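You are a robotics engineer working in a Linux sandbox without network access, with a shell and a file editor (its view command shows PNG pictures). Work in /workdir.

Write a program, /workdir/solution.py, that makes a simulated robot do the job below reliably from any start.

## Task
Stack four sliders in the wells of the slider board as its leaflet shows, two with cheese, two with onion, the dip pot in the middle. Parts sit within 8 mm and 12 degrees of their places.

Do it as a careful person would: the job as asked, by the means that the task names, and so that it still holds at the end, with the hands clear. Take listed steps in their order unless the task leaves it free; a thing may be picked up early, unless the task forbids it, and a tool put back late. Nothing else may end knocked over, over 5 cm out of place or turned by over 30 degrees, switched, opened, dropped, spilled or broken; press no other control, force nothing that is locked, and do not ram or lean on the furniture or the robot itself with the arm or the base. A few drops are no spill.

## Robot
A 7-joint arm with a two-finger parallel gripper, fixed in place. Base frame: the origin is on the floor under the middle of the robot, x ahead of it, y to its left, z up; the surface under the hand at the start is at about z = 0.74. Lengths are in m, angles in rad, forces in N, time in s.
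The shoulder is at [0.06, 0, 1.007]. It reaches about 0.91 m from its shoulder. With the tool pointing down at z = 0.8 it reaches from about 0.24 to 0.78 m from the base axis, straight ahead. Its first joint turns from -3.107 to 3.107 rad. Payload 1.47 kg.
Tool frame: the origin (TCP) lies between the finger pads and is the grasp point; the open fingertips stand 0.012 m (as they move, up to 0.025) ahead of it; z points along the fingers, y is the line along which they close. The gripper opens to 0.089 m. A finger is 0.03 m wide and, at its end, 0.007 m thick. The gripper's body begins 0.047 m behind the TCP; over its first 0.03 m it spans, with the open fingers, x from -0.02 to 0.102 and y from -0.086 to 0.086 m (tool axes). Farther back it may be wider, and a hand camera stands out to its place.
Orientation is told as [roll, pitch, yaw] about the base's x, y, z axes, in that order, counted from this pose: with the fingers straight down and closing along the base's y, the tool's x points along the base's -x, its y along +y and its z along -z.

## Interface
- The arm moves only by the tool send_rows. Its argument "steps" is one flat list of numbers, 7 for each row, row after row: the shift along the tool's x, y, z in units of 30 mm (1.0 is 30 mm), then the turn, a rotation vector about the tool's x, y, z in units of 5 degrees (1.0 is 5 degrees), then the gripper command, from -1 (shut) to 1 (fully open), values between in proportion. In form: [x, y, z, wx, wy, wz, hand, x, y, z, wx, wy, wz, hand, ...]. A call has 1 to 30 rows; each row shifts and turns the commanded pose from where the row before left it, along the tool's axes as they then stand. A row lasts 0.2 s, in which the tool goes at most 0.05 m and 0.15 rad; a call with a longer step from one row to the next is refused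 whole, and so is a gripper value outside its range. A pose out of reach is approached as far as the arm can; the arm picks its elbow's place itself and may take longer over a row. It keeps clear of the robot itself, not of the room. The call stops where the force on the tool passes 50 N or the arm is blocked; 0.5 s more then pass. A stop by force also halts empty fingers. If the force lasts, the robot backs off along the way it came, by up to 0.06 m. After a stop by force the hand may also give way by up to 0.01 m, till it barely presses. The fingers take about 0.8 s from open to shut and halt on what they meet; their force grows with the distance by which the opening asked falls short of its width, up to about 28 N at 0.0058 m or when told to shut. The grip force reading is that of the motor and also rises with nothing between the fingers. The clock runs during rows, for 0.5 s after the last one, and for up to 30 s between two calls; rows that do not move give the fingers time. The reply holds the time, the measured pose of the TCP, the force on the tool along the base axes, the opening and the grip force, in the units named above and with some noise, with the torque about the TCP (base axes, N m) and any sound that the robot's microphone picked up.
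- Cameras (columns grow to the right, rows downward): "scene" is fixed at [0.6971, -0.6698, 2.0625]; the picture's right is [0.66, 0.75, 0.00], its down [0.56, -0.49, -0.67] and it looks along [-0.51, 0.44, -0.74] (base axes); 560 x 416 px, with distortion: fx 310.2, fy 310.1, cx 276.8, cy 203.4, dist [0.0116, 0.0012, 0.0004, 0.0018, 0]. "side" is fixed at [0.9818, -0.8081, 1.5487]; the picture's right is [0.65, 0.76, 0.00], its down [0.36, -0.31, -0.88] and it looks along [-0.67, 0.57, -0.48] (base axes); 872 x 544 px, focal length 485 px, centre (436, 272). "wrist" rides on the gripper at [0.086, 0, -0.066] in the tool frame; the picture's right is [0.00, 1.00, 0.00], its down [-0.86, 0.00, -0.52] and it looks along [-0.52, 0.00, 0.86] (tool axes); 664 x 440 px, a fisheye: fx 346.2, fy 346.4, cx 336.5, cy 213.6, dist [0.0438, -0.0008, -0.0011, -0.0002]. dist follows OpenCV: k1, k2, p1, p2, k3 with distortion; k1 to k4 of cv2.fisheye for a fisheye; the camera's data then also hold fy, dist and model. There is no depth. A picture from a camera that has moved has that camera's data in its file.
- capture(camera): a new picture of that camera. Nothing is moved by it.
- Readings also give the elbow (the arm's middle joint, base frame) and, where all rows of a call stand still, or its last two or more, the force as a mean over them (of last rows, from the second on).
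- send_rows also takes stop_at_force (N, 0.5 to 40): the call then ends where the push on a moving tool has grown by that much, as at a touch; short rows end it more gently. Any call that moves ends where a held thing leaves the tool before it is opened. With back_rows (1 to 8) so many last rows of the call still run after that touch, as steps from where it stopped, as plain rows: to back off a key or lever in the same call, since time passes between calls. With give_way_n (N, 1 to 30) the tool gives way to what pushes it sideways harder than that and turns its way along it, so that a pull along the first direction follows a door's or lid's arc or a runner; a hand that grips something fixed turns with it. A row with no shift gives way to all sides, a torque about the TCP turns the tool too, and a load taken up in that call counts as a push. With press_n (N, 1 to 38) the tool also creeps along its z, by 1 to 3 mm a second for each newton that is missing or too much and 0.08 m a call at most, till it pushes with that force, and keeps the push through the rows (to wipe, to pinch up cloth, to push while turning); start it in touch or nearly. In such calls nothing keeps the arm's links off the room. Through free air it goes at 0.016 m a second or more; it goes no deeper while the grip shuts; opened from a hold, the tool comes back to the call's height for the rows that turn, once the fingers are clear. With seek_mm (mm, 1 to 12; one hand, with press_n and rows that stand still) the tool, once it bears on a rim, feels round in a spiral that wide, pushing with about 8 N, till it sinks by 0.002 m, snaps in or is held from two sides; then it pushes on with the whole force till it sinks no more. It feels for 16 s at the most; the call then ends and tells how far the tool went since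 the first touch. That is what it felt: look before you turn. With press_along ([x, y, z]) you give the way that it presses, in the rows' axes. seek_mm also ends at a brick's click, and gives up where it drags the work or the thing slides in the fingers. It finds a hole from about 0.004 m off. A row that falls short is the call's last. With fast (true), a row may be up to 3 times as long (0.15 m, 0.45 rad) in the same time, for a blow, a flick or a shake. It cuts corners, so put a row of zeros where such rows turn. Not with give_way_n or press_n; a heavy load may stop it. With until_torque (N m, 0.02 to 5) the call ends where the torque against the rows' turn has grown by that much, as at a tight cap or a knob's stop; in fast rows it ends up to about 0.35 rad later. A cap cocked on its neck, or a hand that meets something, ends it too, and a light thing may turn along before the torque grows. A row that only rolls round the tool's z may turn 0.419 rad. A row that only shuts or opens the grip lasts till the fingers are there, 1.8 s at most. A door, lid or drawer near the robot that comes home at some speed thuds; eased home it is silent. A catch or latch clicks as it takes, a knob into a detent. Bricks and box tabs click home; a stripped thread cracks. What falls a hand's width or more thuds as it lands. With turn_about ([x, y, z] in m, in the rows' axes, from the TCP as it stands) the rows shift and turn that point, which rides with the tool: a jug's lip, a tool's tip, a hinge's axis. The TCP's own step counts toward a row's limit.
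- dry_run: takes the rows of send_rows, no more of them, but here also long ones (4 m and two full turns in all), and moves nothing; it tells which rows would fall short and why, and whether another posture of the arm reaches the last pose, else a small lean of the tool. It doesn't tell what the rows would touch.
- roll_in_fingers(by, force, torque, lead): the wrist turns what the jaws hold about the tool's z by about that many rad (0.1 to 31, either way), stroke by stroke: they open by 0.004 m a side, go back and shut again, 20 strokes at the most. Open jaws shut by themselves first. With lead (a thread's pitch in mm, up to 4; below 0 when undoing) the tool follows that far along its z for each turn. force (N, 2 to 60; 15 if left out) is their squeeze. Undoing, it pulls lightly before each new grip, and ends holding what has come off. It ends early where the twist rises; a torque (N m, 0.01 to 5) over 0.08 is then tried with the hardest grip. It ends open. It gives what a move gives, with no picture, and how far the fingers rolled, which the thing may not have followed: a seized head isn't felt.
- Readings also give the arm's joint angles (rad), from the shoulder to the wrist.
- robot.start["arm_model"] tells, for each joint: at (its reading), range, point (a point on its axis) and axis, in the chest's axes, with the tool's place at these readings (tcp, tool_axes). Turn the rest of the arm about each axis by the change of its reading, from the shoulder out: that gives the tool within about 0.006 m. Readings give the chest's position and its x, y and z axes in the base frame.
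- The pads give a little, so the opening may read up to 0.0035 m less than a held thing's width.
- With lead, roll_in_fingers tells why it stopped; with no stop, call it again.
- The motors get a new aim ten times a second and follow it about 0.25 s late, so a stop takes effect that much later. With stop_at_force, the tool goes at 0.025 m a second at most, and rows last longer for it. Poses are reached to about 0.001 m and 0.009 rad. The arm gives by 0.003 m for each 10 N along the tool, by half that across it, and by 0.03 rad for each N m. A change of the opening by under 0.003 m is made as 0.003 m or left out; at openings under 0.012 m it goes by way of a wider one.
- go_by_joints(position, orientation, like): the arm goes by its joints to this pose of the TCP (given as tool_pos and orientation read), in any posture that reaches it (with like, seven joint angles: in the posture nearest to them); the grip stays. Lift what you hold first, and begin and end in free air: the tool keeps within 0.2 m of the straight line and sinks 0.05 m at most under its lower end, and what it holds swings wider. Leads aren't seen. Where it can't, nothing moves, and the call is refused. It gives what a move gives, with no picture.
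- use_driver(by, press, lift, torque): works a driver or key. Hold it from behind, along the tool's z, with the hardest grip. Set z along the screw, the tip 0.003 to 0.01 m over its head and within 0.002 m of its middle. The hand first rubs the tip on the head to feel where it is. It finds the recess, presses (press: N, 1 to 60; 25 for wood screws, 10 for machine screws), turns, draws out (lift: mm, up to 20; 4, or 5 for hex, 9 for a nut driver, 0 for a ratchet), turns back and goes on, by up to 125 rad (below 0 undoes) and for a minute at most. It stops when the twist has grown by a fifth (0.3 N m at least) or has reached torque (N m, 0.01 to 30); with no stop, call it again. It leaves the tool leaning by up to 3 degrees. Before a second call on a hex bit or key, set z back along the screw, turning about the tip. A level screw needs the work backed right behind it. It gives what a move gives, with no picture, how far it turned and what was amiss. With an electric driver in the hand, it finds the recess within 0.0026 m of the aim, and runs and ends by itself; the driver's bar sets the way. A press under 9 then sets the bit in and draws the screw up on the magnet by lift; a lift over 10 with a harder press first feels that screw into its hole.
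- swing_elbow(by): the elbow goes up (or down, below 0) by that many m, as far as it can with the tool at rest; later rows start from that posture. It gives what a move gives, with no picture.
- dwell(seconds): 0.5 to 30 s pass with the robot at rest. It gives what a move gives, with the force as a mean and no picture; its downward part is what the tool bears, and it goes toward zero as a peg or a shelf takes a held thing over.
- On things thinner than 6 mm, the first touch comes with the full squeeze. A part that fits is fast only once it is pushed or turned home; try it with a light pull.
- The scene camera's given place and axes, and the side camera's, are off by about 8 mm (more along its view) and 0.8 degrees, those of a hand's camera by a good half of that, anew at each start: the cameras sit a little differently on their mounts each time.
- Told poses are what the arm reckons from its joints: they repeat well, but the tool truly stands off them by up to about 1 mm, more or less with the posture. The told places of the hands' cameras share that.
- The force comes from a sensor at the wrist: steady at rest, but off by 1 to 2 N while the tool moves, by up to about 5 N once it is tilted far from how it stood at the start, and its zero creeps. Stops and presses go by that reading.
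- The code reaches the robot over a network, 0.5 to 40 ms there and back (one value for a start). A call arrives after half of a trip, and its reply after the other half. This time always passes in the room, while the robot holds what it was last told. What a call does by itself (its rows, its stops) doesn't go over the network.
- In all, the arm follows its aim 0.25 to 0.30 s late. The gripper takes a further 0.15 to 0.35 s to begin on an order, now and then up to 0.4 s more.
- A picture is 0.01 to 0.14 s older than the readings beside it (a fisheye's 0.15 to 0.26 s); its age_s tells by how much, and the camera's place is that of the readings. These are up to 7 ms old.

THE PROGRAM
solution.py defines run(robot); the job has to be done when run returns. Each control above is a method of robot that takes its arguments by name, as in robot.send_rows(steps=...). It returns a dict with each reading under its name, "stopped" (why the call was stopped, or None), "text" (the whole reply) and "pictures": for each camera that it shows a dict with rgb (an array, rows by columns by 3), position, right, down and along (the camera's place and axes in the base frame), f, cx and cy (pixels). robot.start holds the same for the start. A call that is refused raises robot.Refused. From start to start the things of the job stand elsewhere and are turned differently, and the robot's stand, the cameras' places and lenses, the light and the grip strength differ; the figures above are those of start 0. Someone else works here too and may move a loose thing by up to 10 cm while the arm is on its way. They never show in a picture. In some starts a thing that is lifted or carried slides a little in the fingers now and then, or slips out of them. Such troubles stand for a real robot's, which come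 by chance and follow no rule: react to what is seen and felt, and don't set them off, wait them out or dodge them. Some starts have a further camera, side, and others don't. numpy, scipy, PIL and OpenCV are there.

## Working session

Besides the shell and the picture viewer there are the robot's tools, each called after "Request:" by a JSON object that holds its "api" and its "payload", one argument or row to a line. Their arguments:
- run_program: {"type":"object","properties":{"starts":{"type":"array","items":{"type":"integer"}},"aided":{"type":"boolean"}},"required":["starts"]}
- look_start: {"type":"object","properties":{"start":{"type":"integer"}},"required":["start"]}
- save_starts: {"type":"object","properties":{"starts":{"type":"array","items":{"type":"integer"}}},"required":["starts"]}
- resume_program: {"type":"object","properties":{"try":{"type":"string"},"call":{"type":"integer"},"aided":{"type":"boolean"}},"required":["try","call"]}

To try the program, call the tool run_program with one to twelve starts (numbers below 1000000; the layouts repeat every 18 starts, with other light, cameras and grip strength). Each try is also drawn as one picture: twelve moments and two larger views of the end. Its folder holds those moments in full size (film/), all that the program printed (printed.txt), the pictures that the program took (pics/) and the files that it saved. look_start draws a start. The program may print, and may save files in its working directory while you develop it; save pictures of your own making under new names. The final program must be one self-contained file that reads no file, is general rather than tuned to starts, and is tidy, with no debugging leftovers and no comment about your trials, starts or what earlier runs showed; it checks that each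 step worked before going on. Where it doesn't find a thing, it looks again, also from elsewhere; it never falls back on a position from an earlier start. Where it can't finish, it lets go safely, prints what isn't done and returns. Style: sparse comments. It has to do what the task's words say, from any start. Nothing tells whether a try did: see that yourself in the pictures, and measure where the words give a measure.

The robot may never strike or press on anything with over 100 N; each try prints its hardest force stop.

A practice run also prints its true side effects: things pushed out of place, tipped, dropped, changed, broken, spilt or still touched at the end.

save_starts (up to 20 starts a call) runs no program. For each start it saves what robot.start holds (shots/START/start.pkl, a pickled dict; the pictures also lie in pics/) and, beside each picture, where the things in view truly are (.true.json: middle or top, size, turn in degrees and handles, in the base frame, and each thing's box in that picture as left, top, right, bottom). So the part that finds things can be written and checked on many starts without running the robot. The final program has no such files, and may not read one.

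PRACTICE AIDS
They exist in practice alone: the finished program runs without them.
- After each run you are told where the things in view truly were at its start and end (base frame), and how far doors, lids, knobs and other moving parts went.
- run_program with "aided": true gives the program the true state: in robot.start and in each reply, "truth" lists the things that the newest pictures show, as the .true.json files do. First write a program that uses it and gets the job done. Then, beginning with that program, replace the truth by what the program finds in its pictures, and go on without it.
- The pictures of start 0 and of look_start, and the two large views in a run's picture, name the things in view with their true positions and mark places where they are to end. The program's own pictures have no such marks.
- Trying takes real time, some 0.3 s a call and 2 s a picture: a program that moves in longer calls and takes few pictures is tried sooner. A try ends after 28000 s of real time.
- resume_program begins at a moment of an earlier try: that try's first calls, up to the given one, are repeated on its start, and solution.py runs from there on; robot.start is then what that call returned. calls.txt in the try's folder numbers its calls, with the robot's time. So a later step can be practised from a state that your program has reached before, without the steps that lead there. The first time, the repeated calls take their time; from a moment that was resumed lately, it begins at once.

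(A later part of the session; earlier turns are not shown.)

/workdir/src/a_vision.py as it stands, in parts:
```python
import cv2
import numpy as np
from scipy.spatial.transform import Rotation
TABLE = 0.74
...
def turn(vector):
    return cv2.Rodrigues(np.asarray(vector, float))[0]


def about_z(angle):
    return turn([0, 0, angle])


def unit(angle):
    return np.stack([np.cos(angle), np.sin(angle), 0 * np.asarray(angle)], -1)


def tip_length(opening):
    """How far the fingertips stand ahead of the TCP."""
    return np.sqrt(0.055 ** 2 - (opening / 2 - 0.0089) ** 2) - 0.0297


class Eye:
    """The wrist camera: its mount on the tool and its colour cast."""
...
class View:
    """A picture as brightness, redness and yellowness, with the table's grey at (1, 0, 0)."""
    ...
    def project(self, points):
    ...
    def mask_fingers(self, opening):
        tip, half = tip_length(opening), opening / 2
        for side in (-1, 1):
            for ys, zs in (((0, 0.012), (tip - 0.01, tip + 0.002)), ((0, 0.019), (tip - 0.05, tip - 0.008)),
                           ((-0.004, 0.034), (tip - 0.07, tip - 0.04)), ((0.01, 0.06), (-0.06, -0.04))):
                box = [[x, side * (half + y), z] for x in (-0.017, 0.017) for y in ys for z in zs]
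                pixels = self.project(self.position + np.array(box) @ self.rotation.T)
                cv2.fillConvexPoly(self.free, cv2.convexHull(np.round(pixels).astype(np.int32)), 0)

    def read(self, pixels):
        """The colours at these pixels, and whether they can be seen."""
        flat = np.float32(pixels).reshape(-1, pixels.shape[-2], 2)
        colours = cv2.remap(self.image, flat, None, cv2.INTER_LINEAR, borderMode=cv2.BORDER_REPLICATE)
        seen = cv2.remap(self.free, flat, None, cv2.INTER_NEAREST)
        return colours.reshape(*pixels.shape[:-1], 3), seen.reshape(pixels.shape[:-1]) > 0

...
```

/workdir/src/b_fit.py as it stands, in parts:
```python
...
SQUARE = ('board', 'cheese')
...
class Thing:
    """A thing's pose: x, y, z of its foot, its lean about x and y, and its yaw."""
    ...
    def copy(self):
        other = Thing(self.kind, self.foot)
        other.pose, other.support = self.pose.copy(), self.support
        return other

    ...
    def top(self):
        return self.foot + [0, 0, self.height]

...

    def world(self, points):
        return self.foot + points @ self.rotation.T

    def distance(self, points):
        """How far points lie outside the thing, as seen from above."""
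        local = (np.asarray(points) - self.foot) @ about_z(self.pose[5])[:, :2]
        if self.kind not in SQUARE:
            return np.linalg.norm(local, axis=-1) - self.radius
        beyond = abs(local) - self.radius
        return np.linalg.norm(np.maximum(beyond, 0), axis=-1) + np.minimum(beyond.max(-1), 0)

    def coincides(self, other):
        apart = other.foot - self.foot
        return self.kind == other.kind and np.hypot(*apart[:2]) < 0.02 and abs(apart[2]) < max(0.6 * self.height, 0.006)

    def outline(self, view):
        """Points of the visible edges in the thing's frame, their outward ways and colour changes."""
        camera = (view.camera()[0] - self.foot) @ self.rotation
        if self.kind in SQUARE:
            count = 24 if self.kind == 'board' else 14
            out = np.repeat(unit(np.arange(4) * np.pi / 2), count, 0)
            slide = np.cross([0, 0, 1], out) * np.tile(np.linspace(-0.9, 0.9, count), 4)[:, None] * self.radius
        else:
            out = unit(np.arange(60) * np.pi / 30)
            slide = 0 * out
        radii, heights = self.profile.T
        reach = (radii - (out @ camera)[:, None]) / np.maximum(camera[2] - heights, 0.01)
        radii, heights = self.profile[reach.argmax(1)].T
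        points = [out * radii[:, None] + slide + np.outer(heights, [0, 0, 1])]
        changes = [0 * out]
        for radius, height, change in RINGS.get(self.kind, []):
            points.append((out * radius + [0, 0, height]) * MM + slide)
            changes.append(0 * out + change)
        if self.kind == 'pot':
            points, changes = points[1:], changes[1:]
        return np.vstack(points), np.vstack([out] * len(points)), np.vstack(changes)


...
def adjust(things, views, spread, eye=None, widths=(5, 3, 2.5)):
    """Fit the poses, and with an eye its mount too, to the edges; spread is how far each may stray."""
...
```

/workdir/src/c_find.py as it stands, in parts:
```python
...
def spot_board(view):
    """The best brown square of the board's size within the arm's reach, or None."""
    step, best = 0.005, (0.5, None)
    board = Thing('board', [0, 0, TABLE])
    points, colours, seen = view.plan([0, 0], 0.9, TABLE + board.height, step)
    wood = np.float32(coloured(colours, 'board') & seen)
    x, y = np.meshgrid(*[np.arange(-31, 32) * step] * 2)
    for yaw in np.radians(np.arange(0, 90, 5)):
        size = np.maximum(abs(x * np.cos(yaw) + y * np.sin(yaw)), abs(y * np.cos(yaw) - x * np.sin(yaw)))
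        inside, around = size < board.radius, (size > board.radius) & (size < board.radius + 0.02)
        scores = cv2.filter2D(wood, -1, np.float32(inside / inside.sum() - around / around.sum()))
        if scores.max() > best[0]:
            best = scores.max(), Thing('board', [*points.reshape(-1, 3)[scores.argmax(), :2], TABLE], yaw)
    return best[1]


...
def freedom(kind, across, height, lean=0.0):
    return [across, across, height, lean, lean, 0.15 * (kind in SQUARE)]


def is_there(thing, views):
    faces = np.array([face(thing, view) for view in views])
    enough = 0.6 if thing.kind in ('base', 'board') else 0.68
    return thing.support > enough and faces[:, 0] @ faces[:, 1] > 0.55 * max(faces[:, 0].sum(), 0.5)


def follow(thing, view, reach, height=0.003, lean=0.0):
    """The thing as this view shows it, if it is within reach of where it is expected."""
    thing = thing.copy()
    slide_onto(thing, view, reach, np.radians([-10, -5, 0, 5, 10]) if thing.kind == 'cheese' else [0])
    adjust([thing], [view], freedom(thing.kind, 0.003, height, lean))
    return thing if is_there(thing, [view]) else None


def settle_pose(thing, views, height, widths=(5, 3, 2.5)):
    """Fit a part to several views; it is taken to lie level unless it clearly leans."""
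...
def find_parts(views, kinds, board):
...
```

View /workdir/v/a.png

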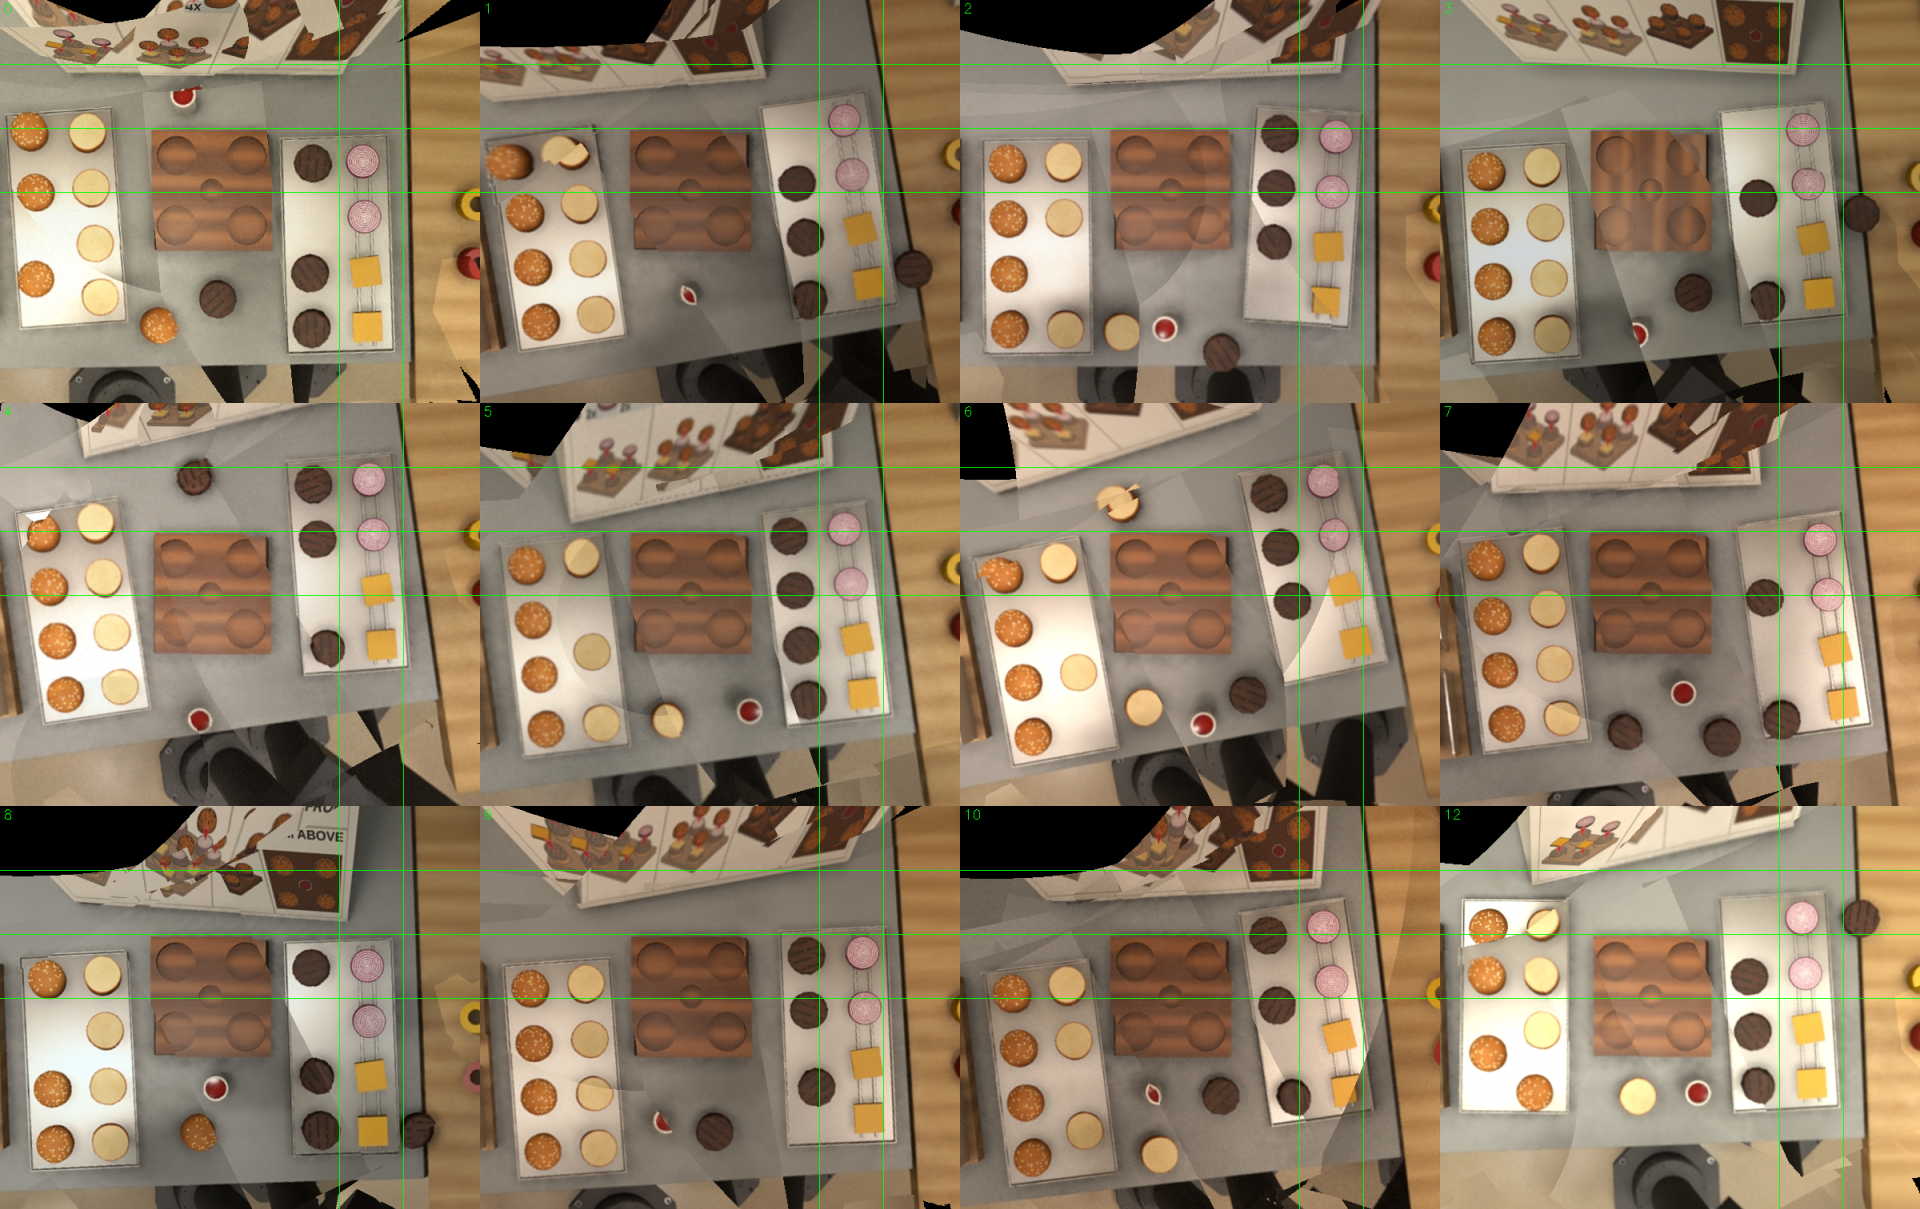

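```bash
cd /workdir; python - <<'E'
s=open('/workdir/src/a_vision.py').read()
s=s.replace("import cv2\n","import copy\nfrom collections import Counter\n\nimport cv2\n",1)
s=s.replace("""                pixels = self.project(self.position + np.array(box) @ self.rotation.T)
                cv2.fillConvexPoly(self.free, cv2.convexHull(np.round(pixels).astype(np.int32)), 0)
""","""                self.mask(self.position + np.array(box) @ self.rotation.T)

    def mask(self, points):
        cv2.fillConvexPoly(self.free, cv2.convexHull(np.round(self.project(points)).astype(np.int32)), 0)

    def without(self, things):
        view = copy.copy(self)
        view.free = self.free.copy()
        for thing in things:
            view.mask(thing.world(thing.outline(self, whole=True)[0] * [1.08, 1.08, 1]))
        return view
""")
s=s.replace("""def tip_length""","""def wrap(angle, period=2 * np.pi):
    return (angle + period / 2) % period - period / 2


def yaw_of(rotation):
    return np.arctan2(rotation[1, 0] - rotation[0, 1], rotation[0, 0] + rotation[1, 1])


def tip_length""")
open('/workdir/src/a_vision.py','w').write(s)
s=open('/workdir/src/b_fit.py').read()
s=s.replace("def outline(self, view):","def outline(self, view, whole=False):").replace("if self.kind == 'pot':\n            points","if self.kind == 'pot' and not whole:\n            points")
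s=s.replace("""    def world(self, points):""","""    def moved(self, rotation, pivot, goal):
        \"\"\"The thing once it is turned about the pivot, and the pivot is taken to the goal.\"\"\"
        other, rotated = self.copy(), rotation @ self.rotation
        yaw = yaw_of(rotated)
        lean = Rotation.from_matrix(rotated @ about_z(-yaw)).as_rotvec()
        other.pose[:] = *(goal + rotation @ (self.foot - pivot)), *lean[:2], yaw
        return other

    def world(self, points):""")
s=s.replace("self.foot + points @ self.rotation.T","self.foot + np.asarray(points) @ self.rotation.T")
open('/workdir/src/b_fit.py','w').write(s)
s=open('/workdir/src/c_find.py').read()
s=s.replace("step, best = 0.005, (0.5, None)","step, best = 0.005, (0.4, None)")
open('/workdir/src/c_find.py','w').write(s)
E
cat > src/d_arm.py <<'E'


SHOULDER = np.array([0.06, 0, 1.007])
FLIP = np.diag([1.0, -1, -1])
UP = np.array([0, 0, 1.0])
WIDEST = 0.0887
TRAVEL = TABLE + 0.14


class Setback(Exception):
    pass


def azimuth(point):
    return np.arctan2(point[1] - SHOULDER[1], point[0] - SHOULDER[0])


def facing(heading, tilt):
    """The tool with its camera toward the heading and its fingers leaning that way by tilt."""
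    return about_z(heading) @ FLIP @ turn([0, tilt, 0])


def twist_of(position, rotation):
    return wrap(yaw_of(rotation @ FLIP) - azimuth(position))


def within_reach(position, rotation):
    wrist = position - 0.247 * rotation[:, 2] - SHOULDER
    along = wrist @ rotation[:, 2]
    return np.hypot(along, np.sqrt(wrist @ wrist - along ** 2) - 0.076) < 0.635


class Arm:
    def __init__(self, robot):
        self.robot, self.hand = robot, 1.0
        self.note(robot.start)

    def note(self, reply):
        self.position = np.array(reply['tool_pos'], float)
        self.rotation = Rotation.from_euler('xyz', reply['orientation']).as_matrix() @ np.diag([-1.0, 1, -1])
        self.width, self.squeeze = reply['grip_width'], reply['gripper_force']
        return reply.get('stopped')

    def send(self, rows, **options):
        for first in range(0, len(rows), 30):
            steps = [float(value) for row in rows[first:first + 30] for value in row]
            try:
                stopped = self.note(self.robot.send_rows(steps=steps, **options))
            except self.robot.Refused as refusal:
                return str(refusal)
            if stopped:
                return stopped

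    def wait(self, seconds=0.5):
        self.note(self.robot.dwell(seconds=seconds))

    def move(self, position, rotation=None, step=0.04, touch=None):
        """Go straight to a pose, never turning the wrist through its end stop. Tells why it stopped, if so."""
        rotation = self.rotation if rotation is None else rotation
        shift = position - self.position
        spin = (wrap(azimuth(position) - azimuth(self.position))
                + twist_of(position, rotation) - twist_of(self.position, self.rotation))
        rest = Rotation.from_matrix(about_z(-spin) @ rotation @ self.rotation.T).as_rotvec()
        count = int(max(np.linalg.norm(shift) / step, (abs(spin) + np.linalg.norm(rest)) / 0.135)) + 1
        rows, axes = [], self.rotation
        for share in np.arange(1, count + 1) / count:
            following = about_z(spin * share) @ turn(rest * share) @ self.rotation
            angles = Rotation.from_matrix(axes.T @ following).as_rotvec()
            rows.append([*axes.T @ shift / count / 0.03, *np.degrees(angles) / 5, self.hand])
            axes = following
        return self.send(rows, **({'stop_at_force': touch} if touch else {}))

    def go(self, position, rotation=None, **options):
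        stopped = self.move(position, rotation, **options)
        if stopped or np.linalg.norm(self.position - position) > 0.008:
            raise Setback(f'the arm was held up ({stopped})')

    def rise(self, height=TRAVEL):
        if self.position[2] < height - 0.005:
            self.go(np.array([*self.position[:2], height]), step=0.025)

    def travel(self, position, rotation):
        """Go over the things on the table, and round the robot's own column."""
        self.rise()
        while abs(wrap(azimuth(position) - azimuth(self.position))) > 1.2:
            swing = about_z(0.8 * np.sign(wrap(azimuth(position) - azimuth(self.position))))
            self.go(SHOULDER + swing @ (self.position - SHOULDER), swing @ self.rotation)
        self.go(np.array([*position[:2], max(position[2], TRAVEL)]), rotation)

    def open_to(self, width):
        self.hand = min(2 * width / WIDEST - 1, 1)

    def release(self, width):
        self.open_to(width)
        self.send([[0] * 6 + [self.hand]])
        for _ in range(6):
            self.wait()
            if self.width > min(width, WIDEST) - 0.003:
                return
        raise Setback('the fingers did not open')

    def close(self, width):
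        """Close gently and wait till the grip is steady."""
        hands = np.linspace(self.hand, 2 * width / WIDEST - 1, 5)[1:]
        self.hand = hands[-1]
        self.send([[0] * 6 + [hand] for hand in hands])
        steady = 0
        for _ in range(14):
            width, squeeze = self.width, self.squeeze
            self.wait()
            calm = abs(self.width - width) < 0.0007 and abs(self.squeeze - squeeze) < 2 and self.squeeze < 8
            steady = steady + 1 if calm else 0
            if steady >= (2 if self.squeeze > 1.5 else 4):
                return
E
cat > src/e_job.py <<'E'


ORDER = ('pot', 'base', 'patty', 'onion', 'cheese', 'top')
NAMES = dict(pot='dip pot', base='bun base', patty='patty', onion='onion', cheese='cheese', top='bun top')
# Wells count (away from the robot, to the left) from the middle of the board.
RECIPE = {
    (0, 0): ('pot',),
    (1, 1): ('base', 'patty', 'onion', 'top'),
    (1, -1): ('base', 'patty', 'onion', 'top'),
    (-1, 1): ('base', 'patty', 'cheese', 'top'),
    (-1, -1): ('base', 'patty', 'cheese', 'top'),
}
WELL_PITCH, WELL_FLOOR = 0.052, 0.012
# The opening to ask for, the opening that it gives on the part, and the fingertips' height over its foot.
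GRIPS = {
    'pot': (0.0322, 0.035, 0.012),
    'base': (0.053, 0.0548, 0.006),
    'patty': (0.0525, 0.0544, 0.003),
    'onion': (0.046, 0.0477, -0.0015),
    'cheese': (0.042, 0.0437, -0.001),
    'top': (0.053, 0.0548, 0.002),
}
PLAY = 0.014
HAND_CORNERS = np.array([[0.105, 0.03, -0.047], [0.105, -0.03, -0.047], [0.02, 0.086, -0.047], [0.02, -0.086, -0.047]])


class Job:
    def __init__(self, robot):
        self.robot, self.arm = robot, Arm(robot)
        self.eye = Eye(robot.start['pictures']['wrist'], self.arm.position, self.arm.rotation)
        self.cast = self.board = self.held = self.origin = None
        self.levels = dict.fromkeys(RECIPE, 0)
        self.loose, self.blocked, self.tries = [], [], Counter()

    def look(self):
        self.arm.wait()
        picture = self.robot.capture(camera='wrist')['pictures']['wrist']
        return View(picture, self.eye, self.arm.position, self.arm.rotation, self.arm.width, self.cast)

    def look_at(self, point, distance, twist=0.0):
        heading = azimuth(point)
        tilt = np.interp(np.hypot(*(point - SHOULDER)[:2]), [0.3, 0.55], [0, 0.48]) * np.cos(twist)
        for outward in np.arange(0, 0.7, 0.04):
            rotation = turn(-outward * unit(heading + np.pi / 2)) @ facing(heading + twist, tilt)
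            position = point - rotation @ (self.eye.place + distance * self.eye.axes[:, 2])
            position[2] = max(position[2], TRAVEL)
            if within_reach(position, rotation):
                break
        else:
            return None
        if np.hypot(*(position - SHOULDER)[:2]) < 0.22:
            position[:2] = (SHOULDER + 0.22 * unit(heading))[:2]
        self.arm.open_to(WIDEST)
        self.arm.travel(position, rotation)
        return self.look()

    def looks(self, points, distance, twists=(0.0,)):
        views = [self.look_at(point, distance, twist) for point in points for twist in twists]
        return [view for view in views if view]

    def seat(self, well, level):
        height = WELL_FLOOR + sum(Thing(kind, [0, 0, 0]).height for kind in RECIPE[well][:level])
        foot = self.board.world([*np.multiply(well, WELL_PITCH), height])
        return Thing(RECIPE[well][level], foot, self.board.pose[5])

    def placed(self):
        return [self.seat(well, level) for well in RECIPE for level in range(self.levels[well])]

    def missing(self):
        return [(kind, well) for kind in ORDER for well in RECIPE if kind in RECIPE[well][self.levels[well]:]]

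    def find_board(self):
        """Find the board, first where the room's camera suggests, and calibrate the wrist camera on it."""
        hint = spot_board(View(self.robot.capture(camera='scene')['pictures']['scene']))
        points = [] if hint is None else [hint.foot]
        points += [[0, 0, TABLE] + 0.55 * unit(azimuth(self.arm.position) + a) for a in (0, -0.7, 0.7, -1.4, 1.4)]
        for point in points:
            view = self.look_at(point, 0.38)
            board = view and spot_board(view)
            if not board:
                continue
            self.cast = view.cast
            heading = azimuth(board.foot) if self.board is None else self.board.pose[5]
            board.pose[5] = heading + wrap(board.pose[5] - heading, np.pi / 2)
            self.board = board
            views = self.looks([board.top], 0.33) + self.looks([board.top], 0.235, (1.5, 0, -1.5))
            views = [view.without(self.placed()) for view in views]
            if not views:
                continue
            error = self.eye.error.copy()
            adjust([board], views, freedom('board', 0.02, 0.003), self.eye, (25, 15, 8, 5, 3, 2.5))
            if is_there(board, views):
                return
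            self.eye.error[:] = error
        self.board = None
        raise Setback('the board was not found')

    def check_board(self, view, hidden=()):
        board = follow(self.board, view.without([*self.placed(), *self.loose, *hidden]), 0.004, height=0)
        if board:
            self.board = board
        return board

    def take_stock(self, views):
        kinds = [kind for kind in ORDER if any(kind == other for other, _ in self.missing())]
        taken = self.placed() + [Thing('patty', self.seat(well, 0).foot) for well in RECIPE if not self.levels[well]]
        found = [part for part in find_parts(views, kinds, self.board) if not any(map(part.coincides, taken))]
        self.loose = [part for part in self.loose if not any(map(part.coincides, found))] + found

    def survey(self, wide=False):
        spots = [(0.05, -0.24), (0.07, 0), (0.05, 0.22), (-0.16, 0.22), (-0.18, 0), (-0.16, -0.24)]
        if wide:
            spots = [(-0.2, -0.42), (-0.05, -0.36), (0.12, -0.36), (0.16, -0.12), (0.16, 0.12), (0.12, 0.34),
                     (-0.05, 0.32), (-0.2, 0.36), (-0.22, 0.12), (-0.05, 0.1), (-0.05, -0.12), (-0.22, -0.14)]
        self.take_stock(self.looks([self.board.world([*spot, 0]) for spot in spots], 0.3 if wide else 0.35))

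    def look_around(self, point):
        points = [[*point[:2], TABLE + 0.02] + side * unit(azimuth(point) + np.pi / 2) for side in (-0.06, 0.06)]
        self.take_stock(self.looks(points, 0.28))

    def supply(self, kind):
        for search in (None, self.survey, lambda: self.survey(wide=True)):
            if search:
                search()
            parts = [part for part in self.loose if part.kind == kind]
            if parts:
                return parts
        return []

    def clears_leaflet(self, point, position, rotation):
        """The leaflet leans back behind the board; allow for it standing right behind anything that lies farther."""
        ahead = unit(self.board.pose[5])
        wall = max(0.125, (point - self.board.foot) @ ahead + 0.05)
        corners = position + HAND_CORNERS @ rotation.T - self.board.foot
        return (corners @ ahead - 0.577 * corners[:, 2]).max() < wall - 0.02

    def grip_offset(self, part, rotation):
        """From a part's foot to the TCP: the pads meet it near their lower corner."""
        _, width, height = GRIPS[part.kind]
        tip = tip_length(width)
        offset = -rotation @ [-min(0.006, 0.02 * rotation[2, 0]), 0, tip - 0.004]
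        height = max(height, self.board.foot[2] + 0.0007 - part.foot[2])
        offset[2] = height - (rotation @ [-0.015, 0, tip])[2]
        return offset

    def finger_gap(self, part, heading):
        side = part.radius + PLAY / 2
        spots = np.array([[x, sign * (side + y), z] for x in (-0.015, 0, 0.015) for sign in (-1, 1)
                          for y, z in ((0, 0), (0.008, 0), (0.015, 0.01), (0.03, 0.04))])
        spots = part.foot + [0, 0, GRIPS[part.kind][2]] + spots @ about_z(heading).T
        others = [other for other in (self.board, *self.placed(), *self.loose)
                  if not part.coincides(other) and other.top[2] > part.foot[2] + 0.003]
        return min([np.maximum(other.distance(spots), spots[:, 2] - other.top[2]).min() for other in others] + [1])

    def plan_grip(self, part, seat):
        """The tool's rotation with the most room, the least twist and the least tilt."""
        radial, options = azimuth(part.foot), []
        headings = radial + np.radians(np.arange(-90, 91, 7.5))
        if part.kind == 'cheese':
            headings = radial + wrap(part.pose[5] - radial + np.array([0, np.pi / 2]), np.pi)
        for heading in headings:
            for tilt in np.radians(np.arange(0, 38, 2)):
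                rotation, final = facing(heading, tilt), facing(seat.pose[5], tilt)
                poses = [(thing.foot, thing.foot + self.grip_offset(thing, axes), axes)
                         for thing, axes in ((part, rotation), (seat, final))]
                if all(within_reach(np.array([*position[:2], TRAVEL]), axes) and within_reach(position, axes)
                       and self.clears_leaflet(point, position, axes) for point, position, axes in poses):
                    cost = 0.5 * abs(heading - radial) + 2 * tilt + 400 * max(0.006 - self.finger_gap(part, heading), 0)
                    cost += 8 * abs(part.pose[3:5] @ unit(heading)[:2])
                    cost += sum(1.5 * np.cos(heading - failed) ** 4 for place, failed in self.blocked
                                if np.linalg.norm(place - part.foot) < 0.01)
                    options.append((cost, rotation))
                    break
        if not options:
            raise Setback(f'the {NAMES[part.kind]} is out of reach')
        return min(options, key=lambda option: option[0])[1]

    def holding(self, kind):
        for _ in range(3):
            if self.arm.squeeze > 1 and abs(self.arm.width - GRIPS[kind][1]) < 0.0035:
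                return True
            self.arm.wait()
        return False

    def pick(self, part, seat):
        arm, name = self.arm, NAMES[part.kind]
        rotation = self.plan_grip(part, seat)
        arm.open_to(2 * part.radius + PLAY)
        arm.travel(part.foot + self.grip_offset(part, rotation), rotation)
        views = []
        for reach in (0.012, 0.005):
            views.append(self.look())
            seen = follow(part, views[-1], reach)
            if seen is None:
                raise Setback(f'the {name} is no longer where it was seen')
            part = settle_pose(seen, views, 0.004)
            if part.kind == 'cheese':
                rotation = about_z(wrap(part.pose[5] - yaw_of(rotation @ FLIP), np.pi / 2)) @ rotation
            position = part.foot + self.grip_offset(part, rotation)
            above = position + UP * (part.height + 0.008 - GRIPS[part.kind][2])
            if len(views) == 1:
                self.blocked.append((part.foot, yaw_of(rotation @ FLIP)))
                arm.go(above, rotation, step=0.005, touch=4)
        arm.go(above, rotation)
        if arm.move(position, rotation, step=0.003, touch=3.5) and arm.position[2] > position[2] + 0.003:
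            raise Setback(f'the fingers met something beside the {name}')
        arm.close(GRIPS[part.kind][0])
        if not self.holding(part.kind):
            raise Setback(f'the {name} was not gripped')
        self.blocked.pop()
        self.origin = arm.position, arm.rotation
        self.keep(part)

    def keep(self, part):
        self.held = part, self.arm.position, self.arm.rotation

    def in_hand(self, position=None, rotation=None):
        """The held part's pose with the tool as it stands, or at another pose."""
        part, pivot, axes = self.held
        if position is None:
            position, rotation = self.arm.position, self.arm.rotation
        return part.moved(rotation @ axes.T, pivot, position)

    def bring(self, foot, rotation, **options):
        """Take the held part's foot to a point. Tells whether a touch stopped it."""
        part = self.held[0]
        for _ in range(3):
            position = foot - self.in_hand(np.zeros(3), rotation).foot
            stopped = self.arm.move(position, rotation, **options)
            if not self.holding(part.kind):
                raise Setback(f'the {NAMES[part.kind]} slipped out of the fingers')
            if not stopped and np.linalg.norm(self.arm.position - position) < 0.008:
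                return False
            if stopped and options.get('touch') and 'left the tool' not in stopped:
                return True
            if 'left the tool' not in (stopped or ''):
                break
        raise Setback(f'the arm was held up ({stopped})')

    def upright(self, seat):
        """The tool's rotation that holds the part level and square with the board."""
        part = self.in_hand()
        rotation = self.arm.rotation
        if part.lean > 0.04:
            rotation = turn([*-part.pose[3:5], 0]) @ rotation
        spin = seat.pose[5] - yaw_of(rotation @ FLIP)
        if part.kind == 'cheese':
            spin += wrap(seat.pose[5] - part.pose[5] - spin, np.pi / 2)
        return about_z(spin) @ rotation

    def carry(self, goal, rotation):
        part = self.in_hand()
        path = np.linspace(part.foot, goal, 30)
        below = [other.top[2] for other in (self.board, *self.placed(), *self.loose)
                 if other.distance(path).min() < 0.06]
        height = max(part.foot[2], goal[2], *below) + 0.016 + part.radius * part.lean
        self.bring(np.array([*part.foot[:2], height]), self.arm.rotation, step=0.015)
        self.bring(np.array([*goal[:2], height]), rotation, step=0.025)

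    def measure_hold(self):
        """See how the part sits in the fingers, and that the board is still there."""
        view, part = self.look(), self.in_hand()
        guesses = [part.moved(np.eye(3), part.foot, part.foot - sag * UP) for sag in (0, 0.003, 0.006)]
        for guess in guesses:
            adjust([guess], [view], freedom(part.kind, 0.002, 0.003, 0.04), widths=(8, 5, 3, 2.5))
        best = max(guesses, key=lambda guess: guess.support)
        if best.support > 0.45:
            self.keep(best)
        if not self.check_board(view, [self.in_hand()]):
            raise Setback('the board is no longer where it was seen')

    def place(self, well):
        level = self.levels[well]
        seat = self.seat(well, level)
        self.carry(seat.foot, self.upright(seat))
        self.bring(seat.foot + 0.014 * UP, self.arm.rotation, step=0.004, touch=3)
        for nudge in ((0, 0), (0, 0), (1, 0), (-1, 0), (0, 1), (0, -1)):
            self.measure_hold()
            seat = self.seat(well, level)
            foot, rotation = seat.foot + seat.rotation[:, :2] @ nudge * 0.0015, self.upright(seat)
            for _ in range(3):
                self.bring(foot + 0.008 * UP, rotation)
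                if np.linalg.norm((self.in_hand().foot - foot)[:2]) < 0.0004:
                    break
            self.bring(foot - 0.006 * UP, rotation, step=0.001, touch=2.5)
            if level > 0 or self.in_hand().foot[2] < foot[2] + 0.003:
                break
            self.bring(self.in_hand().foot + 0.008 * UP, rotation, step=0.004)
        else:
            raise Setback(f'the {NAMES[seat.kind]} does not go into its well')
        if self.in_hand().foot[2] > foot[2] + 0.008:
            raise Setback(f'something lies where the {NAMES[seat.kind]} belongs')
        self.let_go()
        self.levels[well] += 1

    def let_go(self):
        self.arm.release(2 * self.held[0].radius + PLAY)
        self.held = None
        self.arm.rise()

    def make_safe(self):
        """Put back what is held and lift the hand. Tells where to look for the part."""
        arm = self.arm
        if self.held and self.holding(self.held[0].kind):
            try:
                foot = self.in_hand(*self.origin).foot
                self.carry(foot, self.origin[1])
            except Setback:
                pass
            arm.move(arm.position - UP * (self.in_hand().foot[2] - TABLE + 0.005), step=0.002, touch=2.5)
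            self.let_go()
        elif self.held or arm.width > arm.hand:
            arm.release(max(arm.width, self.held[0].radius * 2 if self.held else 0) + 0.006)
        self.held = None
        point = arm.position + 0.02 * arm.rotation[:, 2]
        arm.rise()
        return point

    def sits(self, well, view):
        level = self.levels[well] - 1
        seat = self.seat(well, level)
        part = follow(seat, view, 0.006, height=0.001, lean=0.03)
        slack = 1 if self.tries[well, level] < 3 else 1.8
        return (part and np.linalg.norm(part.foot - seat.foot) < 0.0035 * slack and part.lean < 0.09 * slack
                and abs(part.pose[5] - seat.pose[5]) < 0.09 * slack)

    def inspect(self):
        """Check the board and the uppermost part in each well; what is out of place counts as loose again."""
        view = self.look_at(self.board.top, 0.25)
        if not (view and self.check_board(view)):
            self.find_board()
            view = self.look_at(self.board.top, 0.25)
        for well in RECIPE:
            if self.levels[well] and not self.sits(well, view):
                point = self.seat(well, self.levels[well] - 1).top
                if not any(self.sits(well, other) for other in self.looks([point], 0.2, (0, 1.0))):
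                    self.levels[well] -= 1
                    self.look_around(point)

    def work(self):
        self.find_board()
        self.survey()
        while self.missing():
            kind = self.missing()[0][0]
            parts = self.supply(kind)
            if not parts:
                raise Setback(f'no {NAMES[kind]} was found')
            pairs = [(np.linalg.norm((part.foot - self.seat(well, self.levels[well]).foot)[:2]), well, part)
                     for other, well in self.missing() if other == kind for part in parts]
            gap, well, part = min(pairs, key=lambda pair: pair[0])
            if gap > 0.04:
                nearest = {well: (gap, well, part) for gap, well, part in sorted(pairs, key=lambda pair: -pair[0])}
                _, well, part = max(nearest.values(), key=lambda pair: pair[0])
            self.tries[well, self.levels[well]] += 1
            if self.tries[well, self.levels[well]] > 10:
                raise Setback(f'a {NAMES[kind]} could not be placed')
            self.loose.remove(part)
            try:
                self.pick(part, self.seat(well, self.levels[well]))
                self.place(well)
            except Setback as setback:
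                print(f'Trying again: {setback}.')
                self.look_around(self.make_safe())
                if not self.check_board(self.look_at(self.board.top, 0.25)):
                    self.find_board()
                continue
            self.inspect()


def run(robot):
    job = Job(robot)
    try:
        job.work()
        job.arm.rise(TRAVEL + 0.06)
    except Setback as setback:
        print(f'Stopping: {setback}.')
        try:
            job.make_safe()
        except Setback as further:
            print(f'The hand may not be clear: {further}.')
    missing = Counter(NAMES[kind] for kind, _ in job.missing())
    if missing:
        print('Not done:', ', '.join(f'{count} x {name}' for name, count in missing.items()))
    else:
        print('Done: four sliders and the dip pot are on the board.')
E
cat > dev.py <<'E'


import pickle as _pk, time as _tm, traceback as _tb, builtins as _bi
_LOG = open('trace.txt', 'w'); _VIEWS = []; _ST = {'truth': None, 'time': 0, 'n': 0}
_K = {'dip pot': 'pot', 'bun base': 'base', 'grilled patty': 'patty', 'cheese square': 'cheese', 'onion slice': 'onion', 'bun top': 'top', 'slider board': 'board'}
def _log(*a): _bi.print('%6.1f' % _ST['time'], *a, file=_LOG); _LOG.flush()
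def print(*a): _log('PRINT', *a); _bi.print(str(a[0])[:90], *a[1:])
def _cmp(t):
    if t is None: return 'None'
    s = '%s %s lean %.1f sup %.2f' % (t.kind, np.round(t.foot * 1000, 1).tolist(), np.degrees(t.lean), t.support)
    T = [x for x in _ST['truth'] or [] if _K.get(x['name']) == t.kind]
    if T:
        x = min(T, key=lambda x: np.linalg.norm(x['centre'] - t.foot)); d = (t.world([0, 0, t.height / 2]) - x['centre']) * 1000
        s += ' ERR %s tilt %s' % (np.round(d, 1).tolist(), x['tilt'])
        if t.kind in SQUARE: s += ' dyaw %.1f' % np.degrees(wrap(t.pose[5] - np.radians(x['yaw']), np.pi / 2))
    return s
_note = Arm.note
def note(self, r):
    out = _note(self, r); _ST['time'] = r['time']; _ST['n'] += 1
    if r.get('truth'): _ST['truth'] = r['truth']
    _log('   .', _ST['n'], r['tool_pos'], r['orientation'], 'F', r['contact_force'], 'w', r['grip_width'], r['gripper_force'], 'q6 %.2f q7 %.2f' % tuple(r['joint angles'][5:]), (out or '')[:70]); return out
Arm.note = note
_look = Job.look
def look(self):
    v = _look(self); _ST['n'] += 1
    _VIEWS.append(dict(pic={k: x for k, x in v.picture.items() if k != 'rgb'}, p=v.position, R=v.rotation, w=self.arm.width, truth=_ST['truth'], eye=(self.eye.place, self.eye.axes, self.eye.error.copy()), cast=self.cast,
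                       board=self.board and self.board.pose.copy(), levels=dict(self.levels), held=self.held and (self.held[0].kind, self.in_hand().pose), loose=[(t.kind, t.pose.copy()) for t in self.loose]))
    _log('PIC', len(_VIEWS) - 1); return v
Job.look = look
def _wrapf(name):
    f = globals()[name]
    def g(*a, **k):
        r = f(*a, **k)
        if name == 'follow' or _ST.get('pick'): _log(name, _cmp(r) if r else 'None ' + _cmp(a[0]))
        return r
    globals()[name] = g
_wrapf('follow'); _wrapf('settle_pose')
def _wrapm(name, before=None, after=None):
    f = getattr(Job, name)
    def g(self, *a, **k):
        if before: before(self, *a)
        try: r = f(self, *a, **k)
        finally:
            if name == 'pick': _ST['pick'] = False
        if after: after(self, r, *a)
        return r
    setattr(Job, name, g)
_wrapm('pick', lambda s, p, seat: (_ST.update(pick=True), _log('PICK', _cmp(p))), lambda s, r, *a: _log('GRIPPED', s.arm.width, s.arm.squeeze))
_wrapm('plan_grip', None, lambda s, r, p, seat: _log('PLAN twist %.0f tilt %.0f gap %.1f' % (np.degrees(twist_of(p.foot, r)), np.degrees(np.arcsin(r[2, 0])), 1000 * s.finger_gap(p, yaw_of(r @ FLIP)))))
_wrapm('measure_hold', lambda s: _log('HOLD0', _cmp(s.in_hand())), lambda s, r: _log('HOLD1', _cmp(s.in_hand())))
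_wrapm('let_go', lambda s: _log('LETGO', _cmp(s.in_hand())))
_wrapm('place', lambda s, w: _log('PLACE', w, _cmp(s.seat(w, s.levels[w]))), lambda s, r, w: _log('PLACED', w, _cmp(s.seat(w, s.levels[w] - 1))))
_wrapm('find_board', None, lambda s, r: _log('BOARD', _cmp(s.board), np.round(s.eye.error * 1000, 1)))
_wrapm('take_stock', None, lambda s, r, v: [_log('STOCK', _cmp(t)) for t in s.loose])
_wrapm('sits', None, lambda s, r, w, v: r or _log('NOTSIT', w))
_run = run
def run(robot):
    t0 = _tm.process_time()
    try: _run(robot)
    except Exception: _log(_tb.format_exc()); raise
    finally: _log('CPU', _tm.process_time() - t0); _pk.dump(_VIEWS, open('views.pkl', 'wb'))
E
cat > build.sh <<'E'
#!/bin/bash
cd /workdir; cat src/?_*.py > solution.py; [ "$1" = final ] || cat dev.py >> solution.py; python -c "import ast;ast.parse(open('solution.py').read())" && wc -l solution.py
E
chmod +x build.sh; ./build.sh
```

```text
987 solution.py
```

Request:
{"api": "run_program", "payload": {
  "starts": [3],
  "aided": true
}}

```text
start 3: the program ran to its end; ended at 594 s after 423 calls; force stops 0; side effects: none; picture: runs/011_start3/film.png
truly, at the start (base frame, m): slider board middle [0.332, 0.435, 0.748], turned -141.0 degrees; dip pot middle [0.157, 0.32, 0.755], turned -54.0 degrees; bun base middle [0.066, 0.419, 0.752], turned 133.0 degrees; grilled patty middle [0.512, 0.164, 0.747], turned 137.0 degrees; cheese square middle [0.379, 0.138, 0.751], turned -45.0 degrees; bun top middle [0.009, 0.48, 0.756], turned 133.0 degrees; bun base middle [0.127, 0.475, 0.752], turned -157.0 degrees; grilled patty middle [0.32, 0.192, 0.751], turned 143.0 degrees; cheese square middle [0.437, 0.197, 0.751], turned -39.0 degrees; bun top middle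 [0.07, 0.537, 0.756], turned -177.0 degrees; bun base middle [0.188, 0.531, 0.752], turned -87.0 degrees; grilled patty middle [0.253, 0.288, 0.747], turned -115.0 degrees; onion slice middle [0.496, 0.256, 0.752], turned -33.0 degrees; bun top middle [0.13, 0.593, 0.756], turned -127.0 degrees; bun base middle [0.248, 0.588, 0.752], turned -17.0 degrees; grilled patty middle [0.431, 0.3, 0.751], turned -53.0 degrees
truly, at the end (base frame, m): slider board middle [0.332, 0.435, 0.748], turned -141.0 degrees; dip pot middle [0.331, 0.435, 0.767], turned -96.0 degrees; bun base middle [0.067, 0.418, 0.752], turned 133.0 degrees; grilled patty middle [0.512, 0.164, 0.747], turned 137.0 degrees; cheese square middle [0.379, 0.138, 0.751], turned -45.0 degrees; bun top middle [0.01, 0.48, 0.756], turned 133.0 degrees; bun base middle [0.128, 0.474, 0.752], turned -157.0 degrees; grilled patty middle [0.32, 0.192, 0.751], turned 143.0 degrees; cheese square middle [0.437, 0.197, 0.751], turned -39.0 degrees; bun top middle [0.071, 0.536, 0.756], turned -177.0 degrees; bun base middle [0.191, 0.53, 0.752], turned -93.0 degrees; grilled patty middle [0.253, 0.288, 0.747], turned -115.0 degrees; onion slice middle [0.496, 0.256, 0.752], turned -33.0 degrees; bun top middle [0.132, 0.592, 0.756], turned -127.0 degrees; bun base middle [0.406, 0.428, 0.76], turned -51.0 degrees; grilled patty middle [0.431, 0.3, 0.751], turned -53.0 degrees
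Trying again: the dip pot slipped out of the fingers.
Trying again: the board is no longer where it was seen.
Trying again: the board is no longer where it was seen.
Trying again: the board is no longer where it was seen.
Trying again: the board is no longer where it was seen.
Trying again: the board is no longer where it was seen.
Trying again: the board is no longer where it was seen.
Trying again: the board is no longer where it was seen.
Trying again: the board is no longer where it was seen.
Trying again: the board is no longer where it was seen.
Trying again: the board is no longer where it was seen.
Stopping: a bun base could not be placed.
Not done: 3 x bun base, 4 x patty, 2 x onion, 2 x cheese, 4 x bun top
```

```bash
cd /workdir; grep -v "^ *[0-9.]*    \." runs/011_start3/trace.txt | cut -c1-150 | sed -n '1,100p' | grep -v STOCK; grep -n -m1 "GRIPPED" runs/011_start3/trace.txt
```

```text
   5.6 PIC 0
   7.8 PIC 1
  12.2 PIC 2
  16.6 PIC 3
  21.0 PIC 4
  21.0 BOARD board [330.7, 435.2, 739.5] lean 0.0 sup 0.98 ERR [-1.3, 0.2, 0.0] tilt 0 dyaw -0.2 [-5.2  0.1  9.6  1.  13.6  7. ]
  24.9 PIC 5
  27.7 PIC 6
  30.5 PIC 7
  33.3 PIC 8
  35.9 PIC 9
  39.2 PIC 10
  39.2 PICK pot [155.2, 318.7, 738.2] lean 0.0 sup 0.89 ERR [-1.8, -1.3, -1.8] tilt 0
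  39.2 PLAN twist 0 tilt 0 gap 33.7
  47.6 PIC 11
  47.6 follow pot [156.2, 318.6, 739.4] lean 0.0 sup 0.98 ERR [-0.8, -1.4, -0.6] tilt 0
  47.6 settle_pose pot [156.3, 318.8, 739.6] lean 0.0 sup 0.98 ERR [-0.7, -1.2, -0.4] tilt 0
  53.3 PIC 12
  53.3 follow pot [156.3, 318.9, 740.0] lean 0.0 sup 0.86 ERR [-0.7, -1.1, -0.0] tilt 0
  53.3 settle_pose pot [156.3, 318.9, 739.9] lean 0.0 sup 0.92 ERR [-0.7, -1.1, -0.1] tilt 0
  60.1 GRIPPED 0.0352 7.1
  60.1 PLACE (0, 0) pot [330.7, 435.2, 751.5] lean 0.0 sup 0.00 ERR [173.7, 116.2, 11.5] tilt 0
  64.6 PRINT Trying again: the dip pot slipped out of the fingers.
  73.9 PIC 13
  76.4 PIC 14
  81.7 PIC 15
  81.7 follow board [330.7, 435.2, 739.5] lean 0.0 sup 0.99 ERR [-1.3, 0.2, 0.0] tilt 0 dyaw -0.2
  81.7 PICK pot [173.4, 313.4, 739.2] lean 0.0 sup 0.97 ERR [-0.6, -0.6, -0.8] tilt 0
  81.7 PLAN twist 0 tilt 0 gap 15.1
  85.1 PIC 16
  85.1 follow pot [173.6, 313.6, 739.4] lean 0.0 sup 0.98 ERR [-0.4, -0.4, -0.6] tilt 0
  85.1 settle_pose pot [173.6, 313.6, 739.4] lean 0.0 sup 0.98 ERR [-0.4, -0.4, -0.6] tilt 0
  89.9 PIC 17
  89.9 follow pot [173.7, 313.8, 740.1] lean 0.0 sup 0.85 ERR [-0.3, -0.2, 0.1] tilt 0
  89.9 settle_pose pot [173.7, 313.9, 740.1] lean 0.0 sup 0.91 ERR [-0.3, -0.1, 0.1] tilt 0
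  97.1 GRIPPED 0.0348 6.9
  97.1 PLACE (0, 0) pot [330.7, 435.2, 751.5] lean 0.0 sup 0.00 ERR [157.7, 120.2, 11.5] tilt 0
 101.6 HOLD0 pot [331.0, 435.0, 765.2] lean 0.3 sup 0.91 ERR [0.0, -1.1, 5.2] tilt 0
 102.6 PIC 18
 102.6 follow board [330.6, 434.3, 739.5] lean 0.0 sup 0.95 ERR [-1.4, -0.7, 0.0] tilt 0 dyaw -0.2
 102.6 HOLD1 pot [330.0, 435.3, 760.5] lean 0.2 sup 0.81 ERR [-1.0, -0.7, 0.5] tilt 0
 105.9 LETGO pot [330.5, 434.4, 752.3] lean 0.3 sup 0.81 ERR [-0.5, -0.7, 0.3] tilt 0
 109.5 PLACED (0, 0) pot [330.6, 434.3, 751.5] lean 0.0 sup 0.00 ERR [-0.4, -0.7, -0.5] tilt 0
 112.2 PIC 19
 112.2 follow board [330.7, 434.9, 739.5] lean 0.0 sup 0.99 ERR [-1.3, -0.1, 0.0] tilt 0 dyaw -0.2
 112.2 follow pot [330.3, 434.3, 751.6] lean 0.1 sup 0.98 ERR [-0.7, -0.7, -0.4] tilt 0
 112.2 PICK base [247.4, 588.0, 742.9] lean 0.0 sup 0.68 ERR [-0.6, -0.0, -1.1] tilt 0
 112.2 PLAN twist 0 tilt 2 gap 7.3
 115.0 PIC 20
 115.0 follow base [247.5, 586.7, 742.9] lean 0.0 sup 0.91 ERR [-0.5, -1.3, -1.1] tilt 0
 115.0 settle_pose base [247.5, 586.7, 742.9] lean 0.0 sup 0.90 ERR [-0.5, -1.3, -1.1] tilt 0
 120.2 PIC 21
 120.2 follow base [247.7, 586.5, 743.5] lean 0.0 sup 0.92 ERR [-0.3, -1.5, -0.5] tilt 0
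 120.2 settle_pose base [247.7, 586.7, 743.6] lean 0.0 sup 0.89 ERR [-0.3, -1.3, -0.4] tilt 0
 127.2 GRIPPED 0.0553 5.0
 127.2 PLACE (1, -1) base [403.8, 427.0, 751.5] lean 0.0 sup 0.00 ERR [155.8, -161.0, 7.5] tilt 0
 133.1 HOLD0 base [403.8, 427.0, 765.3] lean 0.2 sup 0.89 ERR [-0.2, -1.0, -0.7] tilt 0
 134.1 PIC 22
 134.1 follow board [330.7, 435.1, 739.5] lean 0.0 sup 0.93 ERR [-1.3, 0.1, 0.0] tilt 0 dyaw -0.3
 134.1 HOLD1 base [403.5, 427.7, 765.5] lean 0.7 sup 0.83 ERR [-1.5, -0.4, -0.5] tilt 0
 138.1 LETGO base [404.5, 427.7, 751.6] lean 0.8 sup 0.83 ERR [-1.4, -0.4, -0.4] tilt 0
 141.6 PLACED (1, -1) base [403.8, 427.1, 751.5] lean 0.0 sup 0.00 ERR [-2.2, -0.9, -0.5] tilt 0
 144.4 PIC 23
70:  60.1 GRIPPED 0.0352 7.1
```

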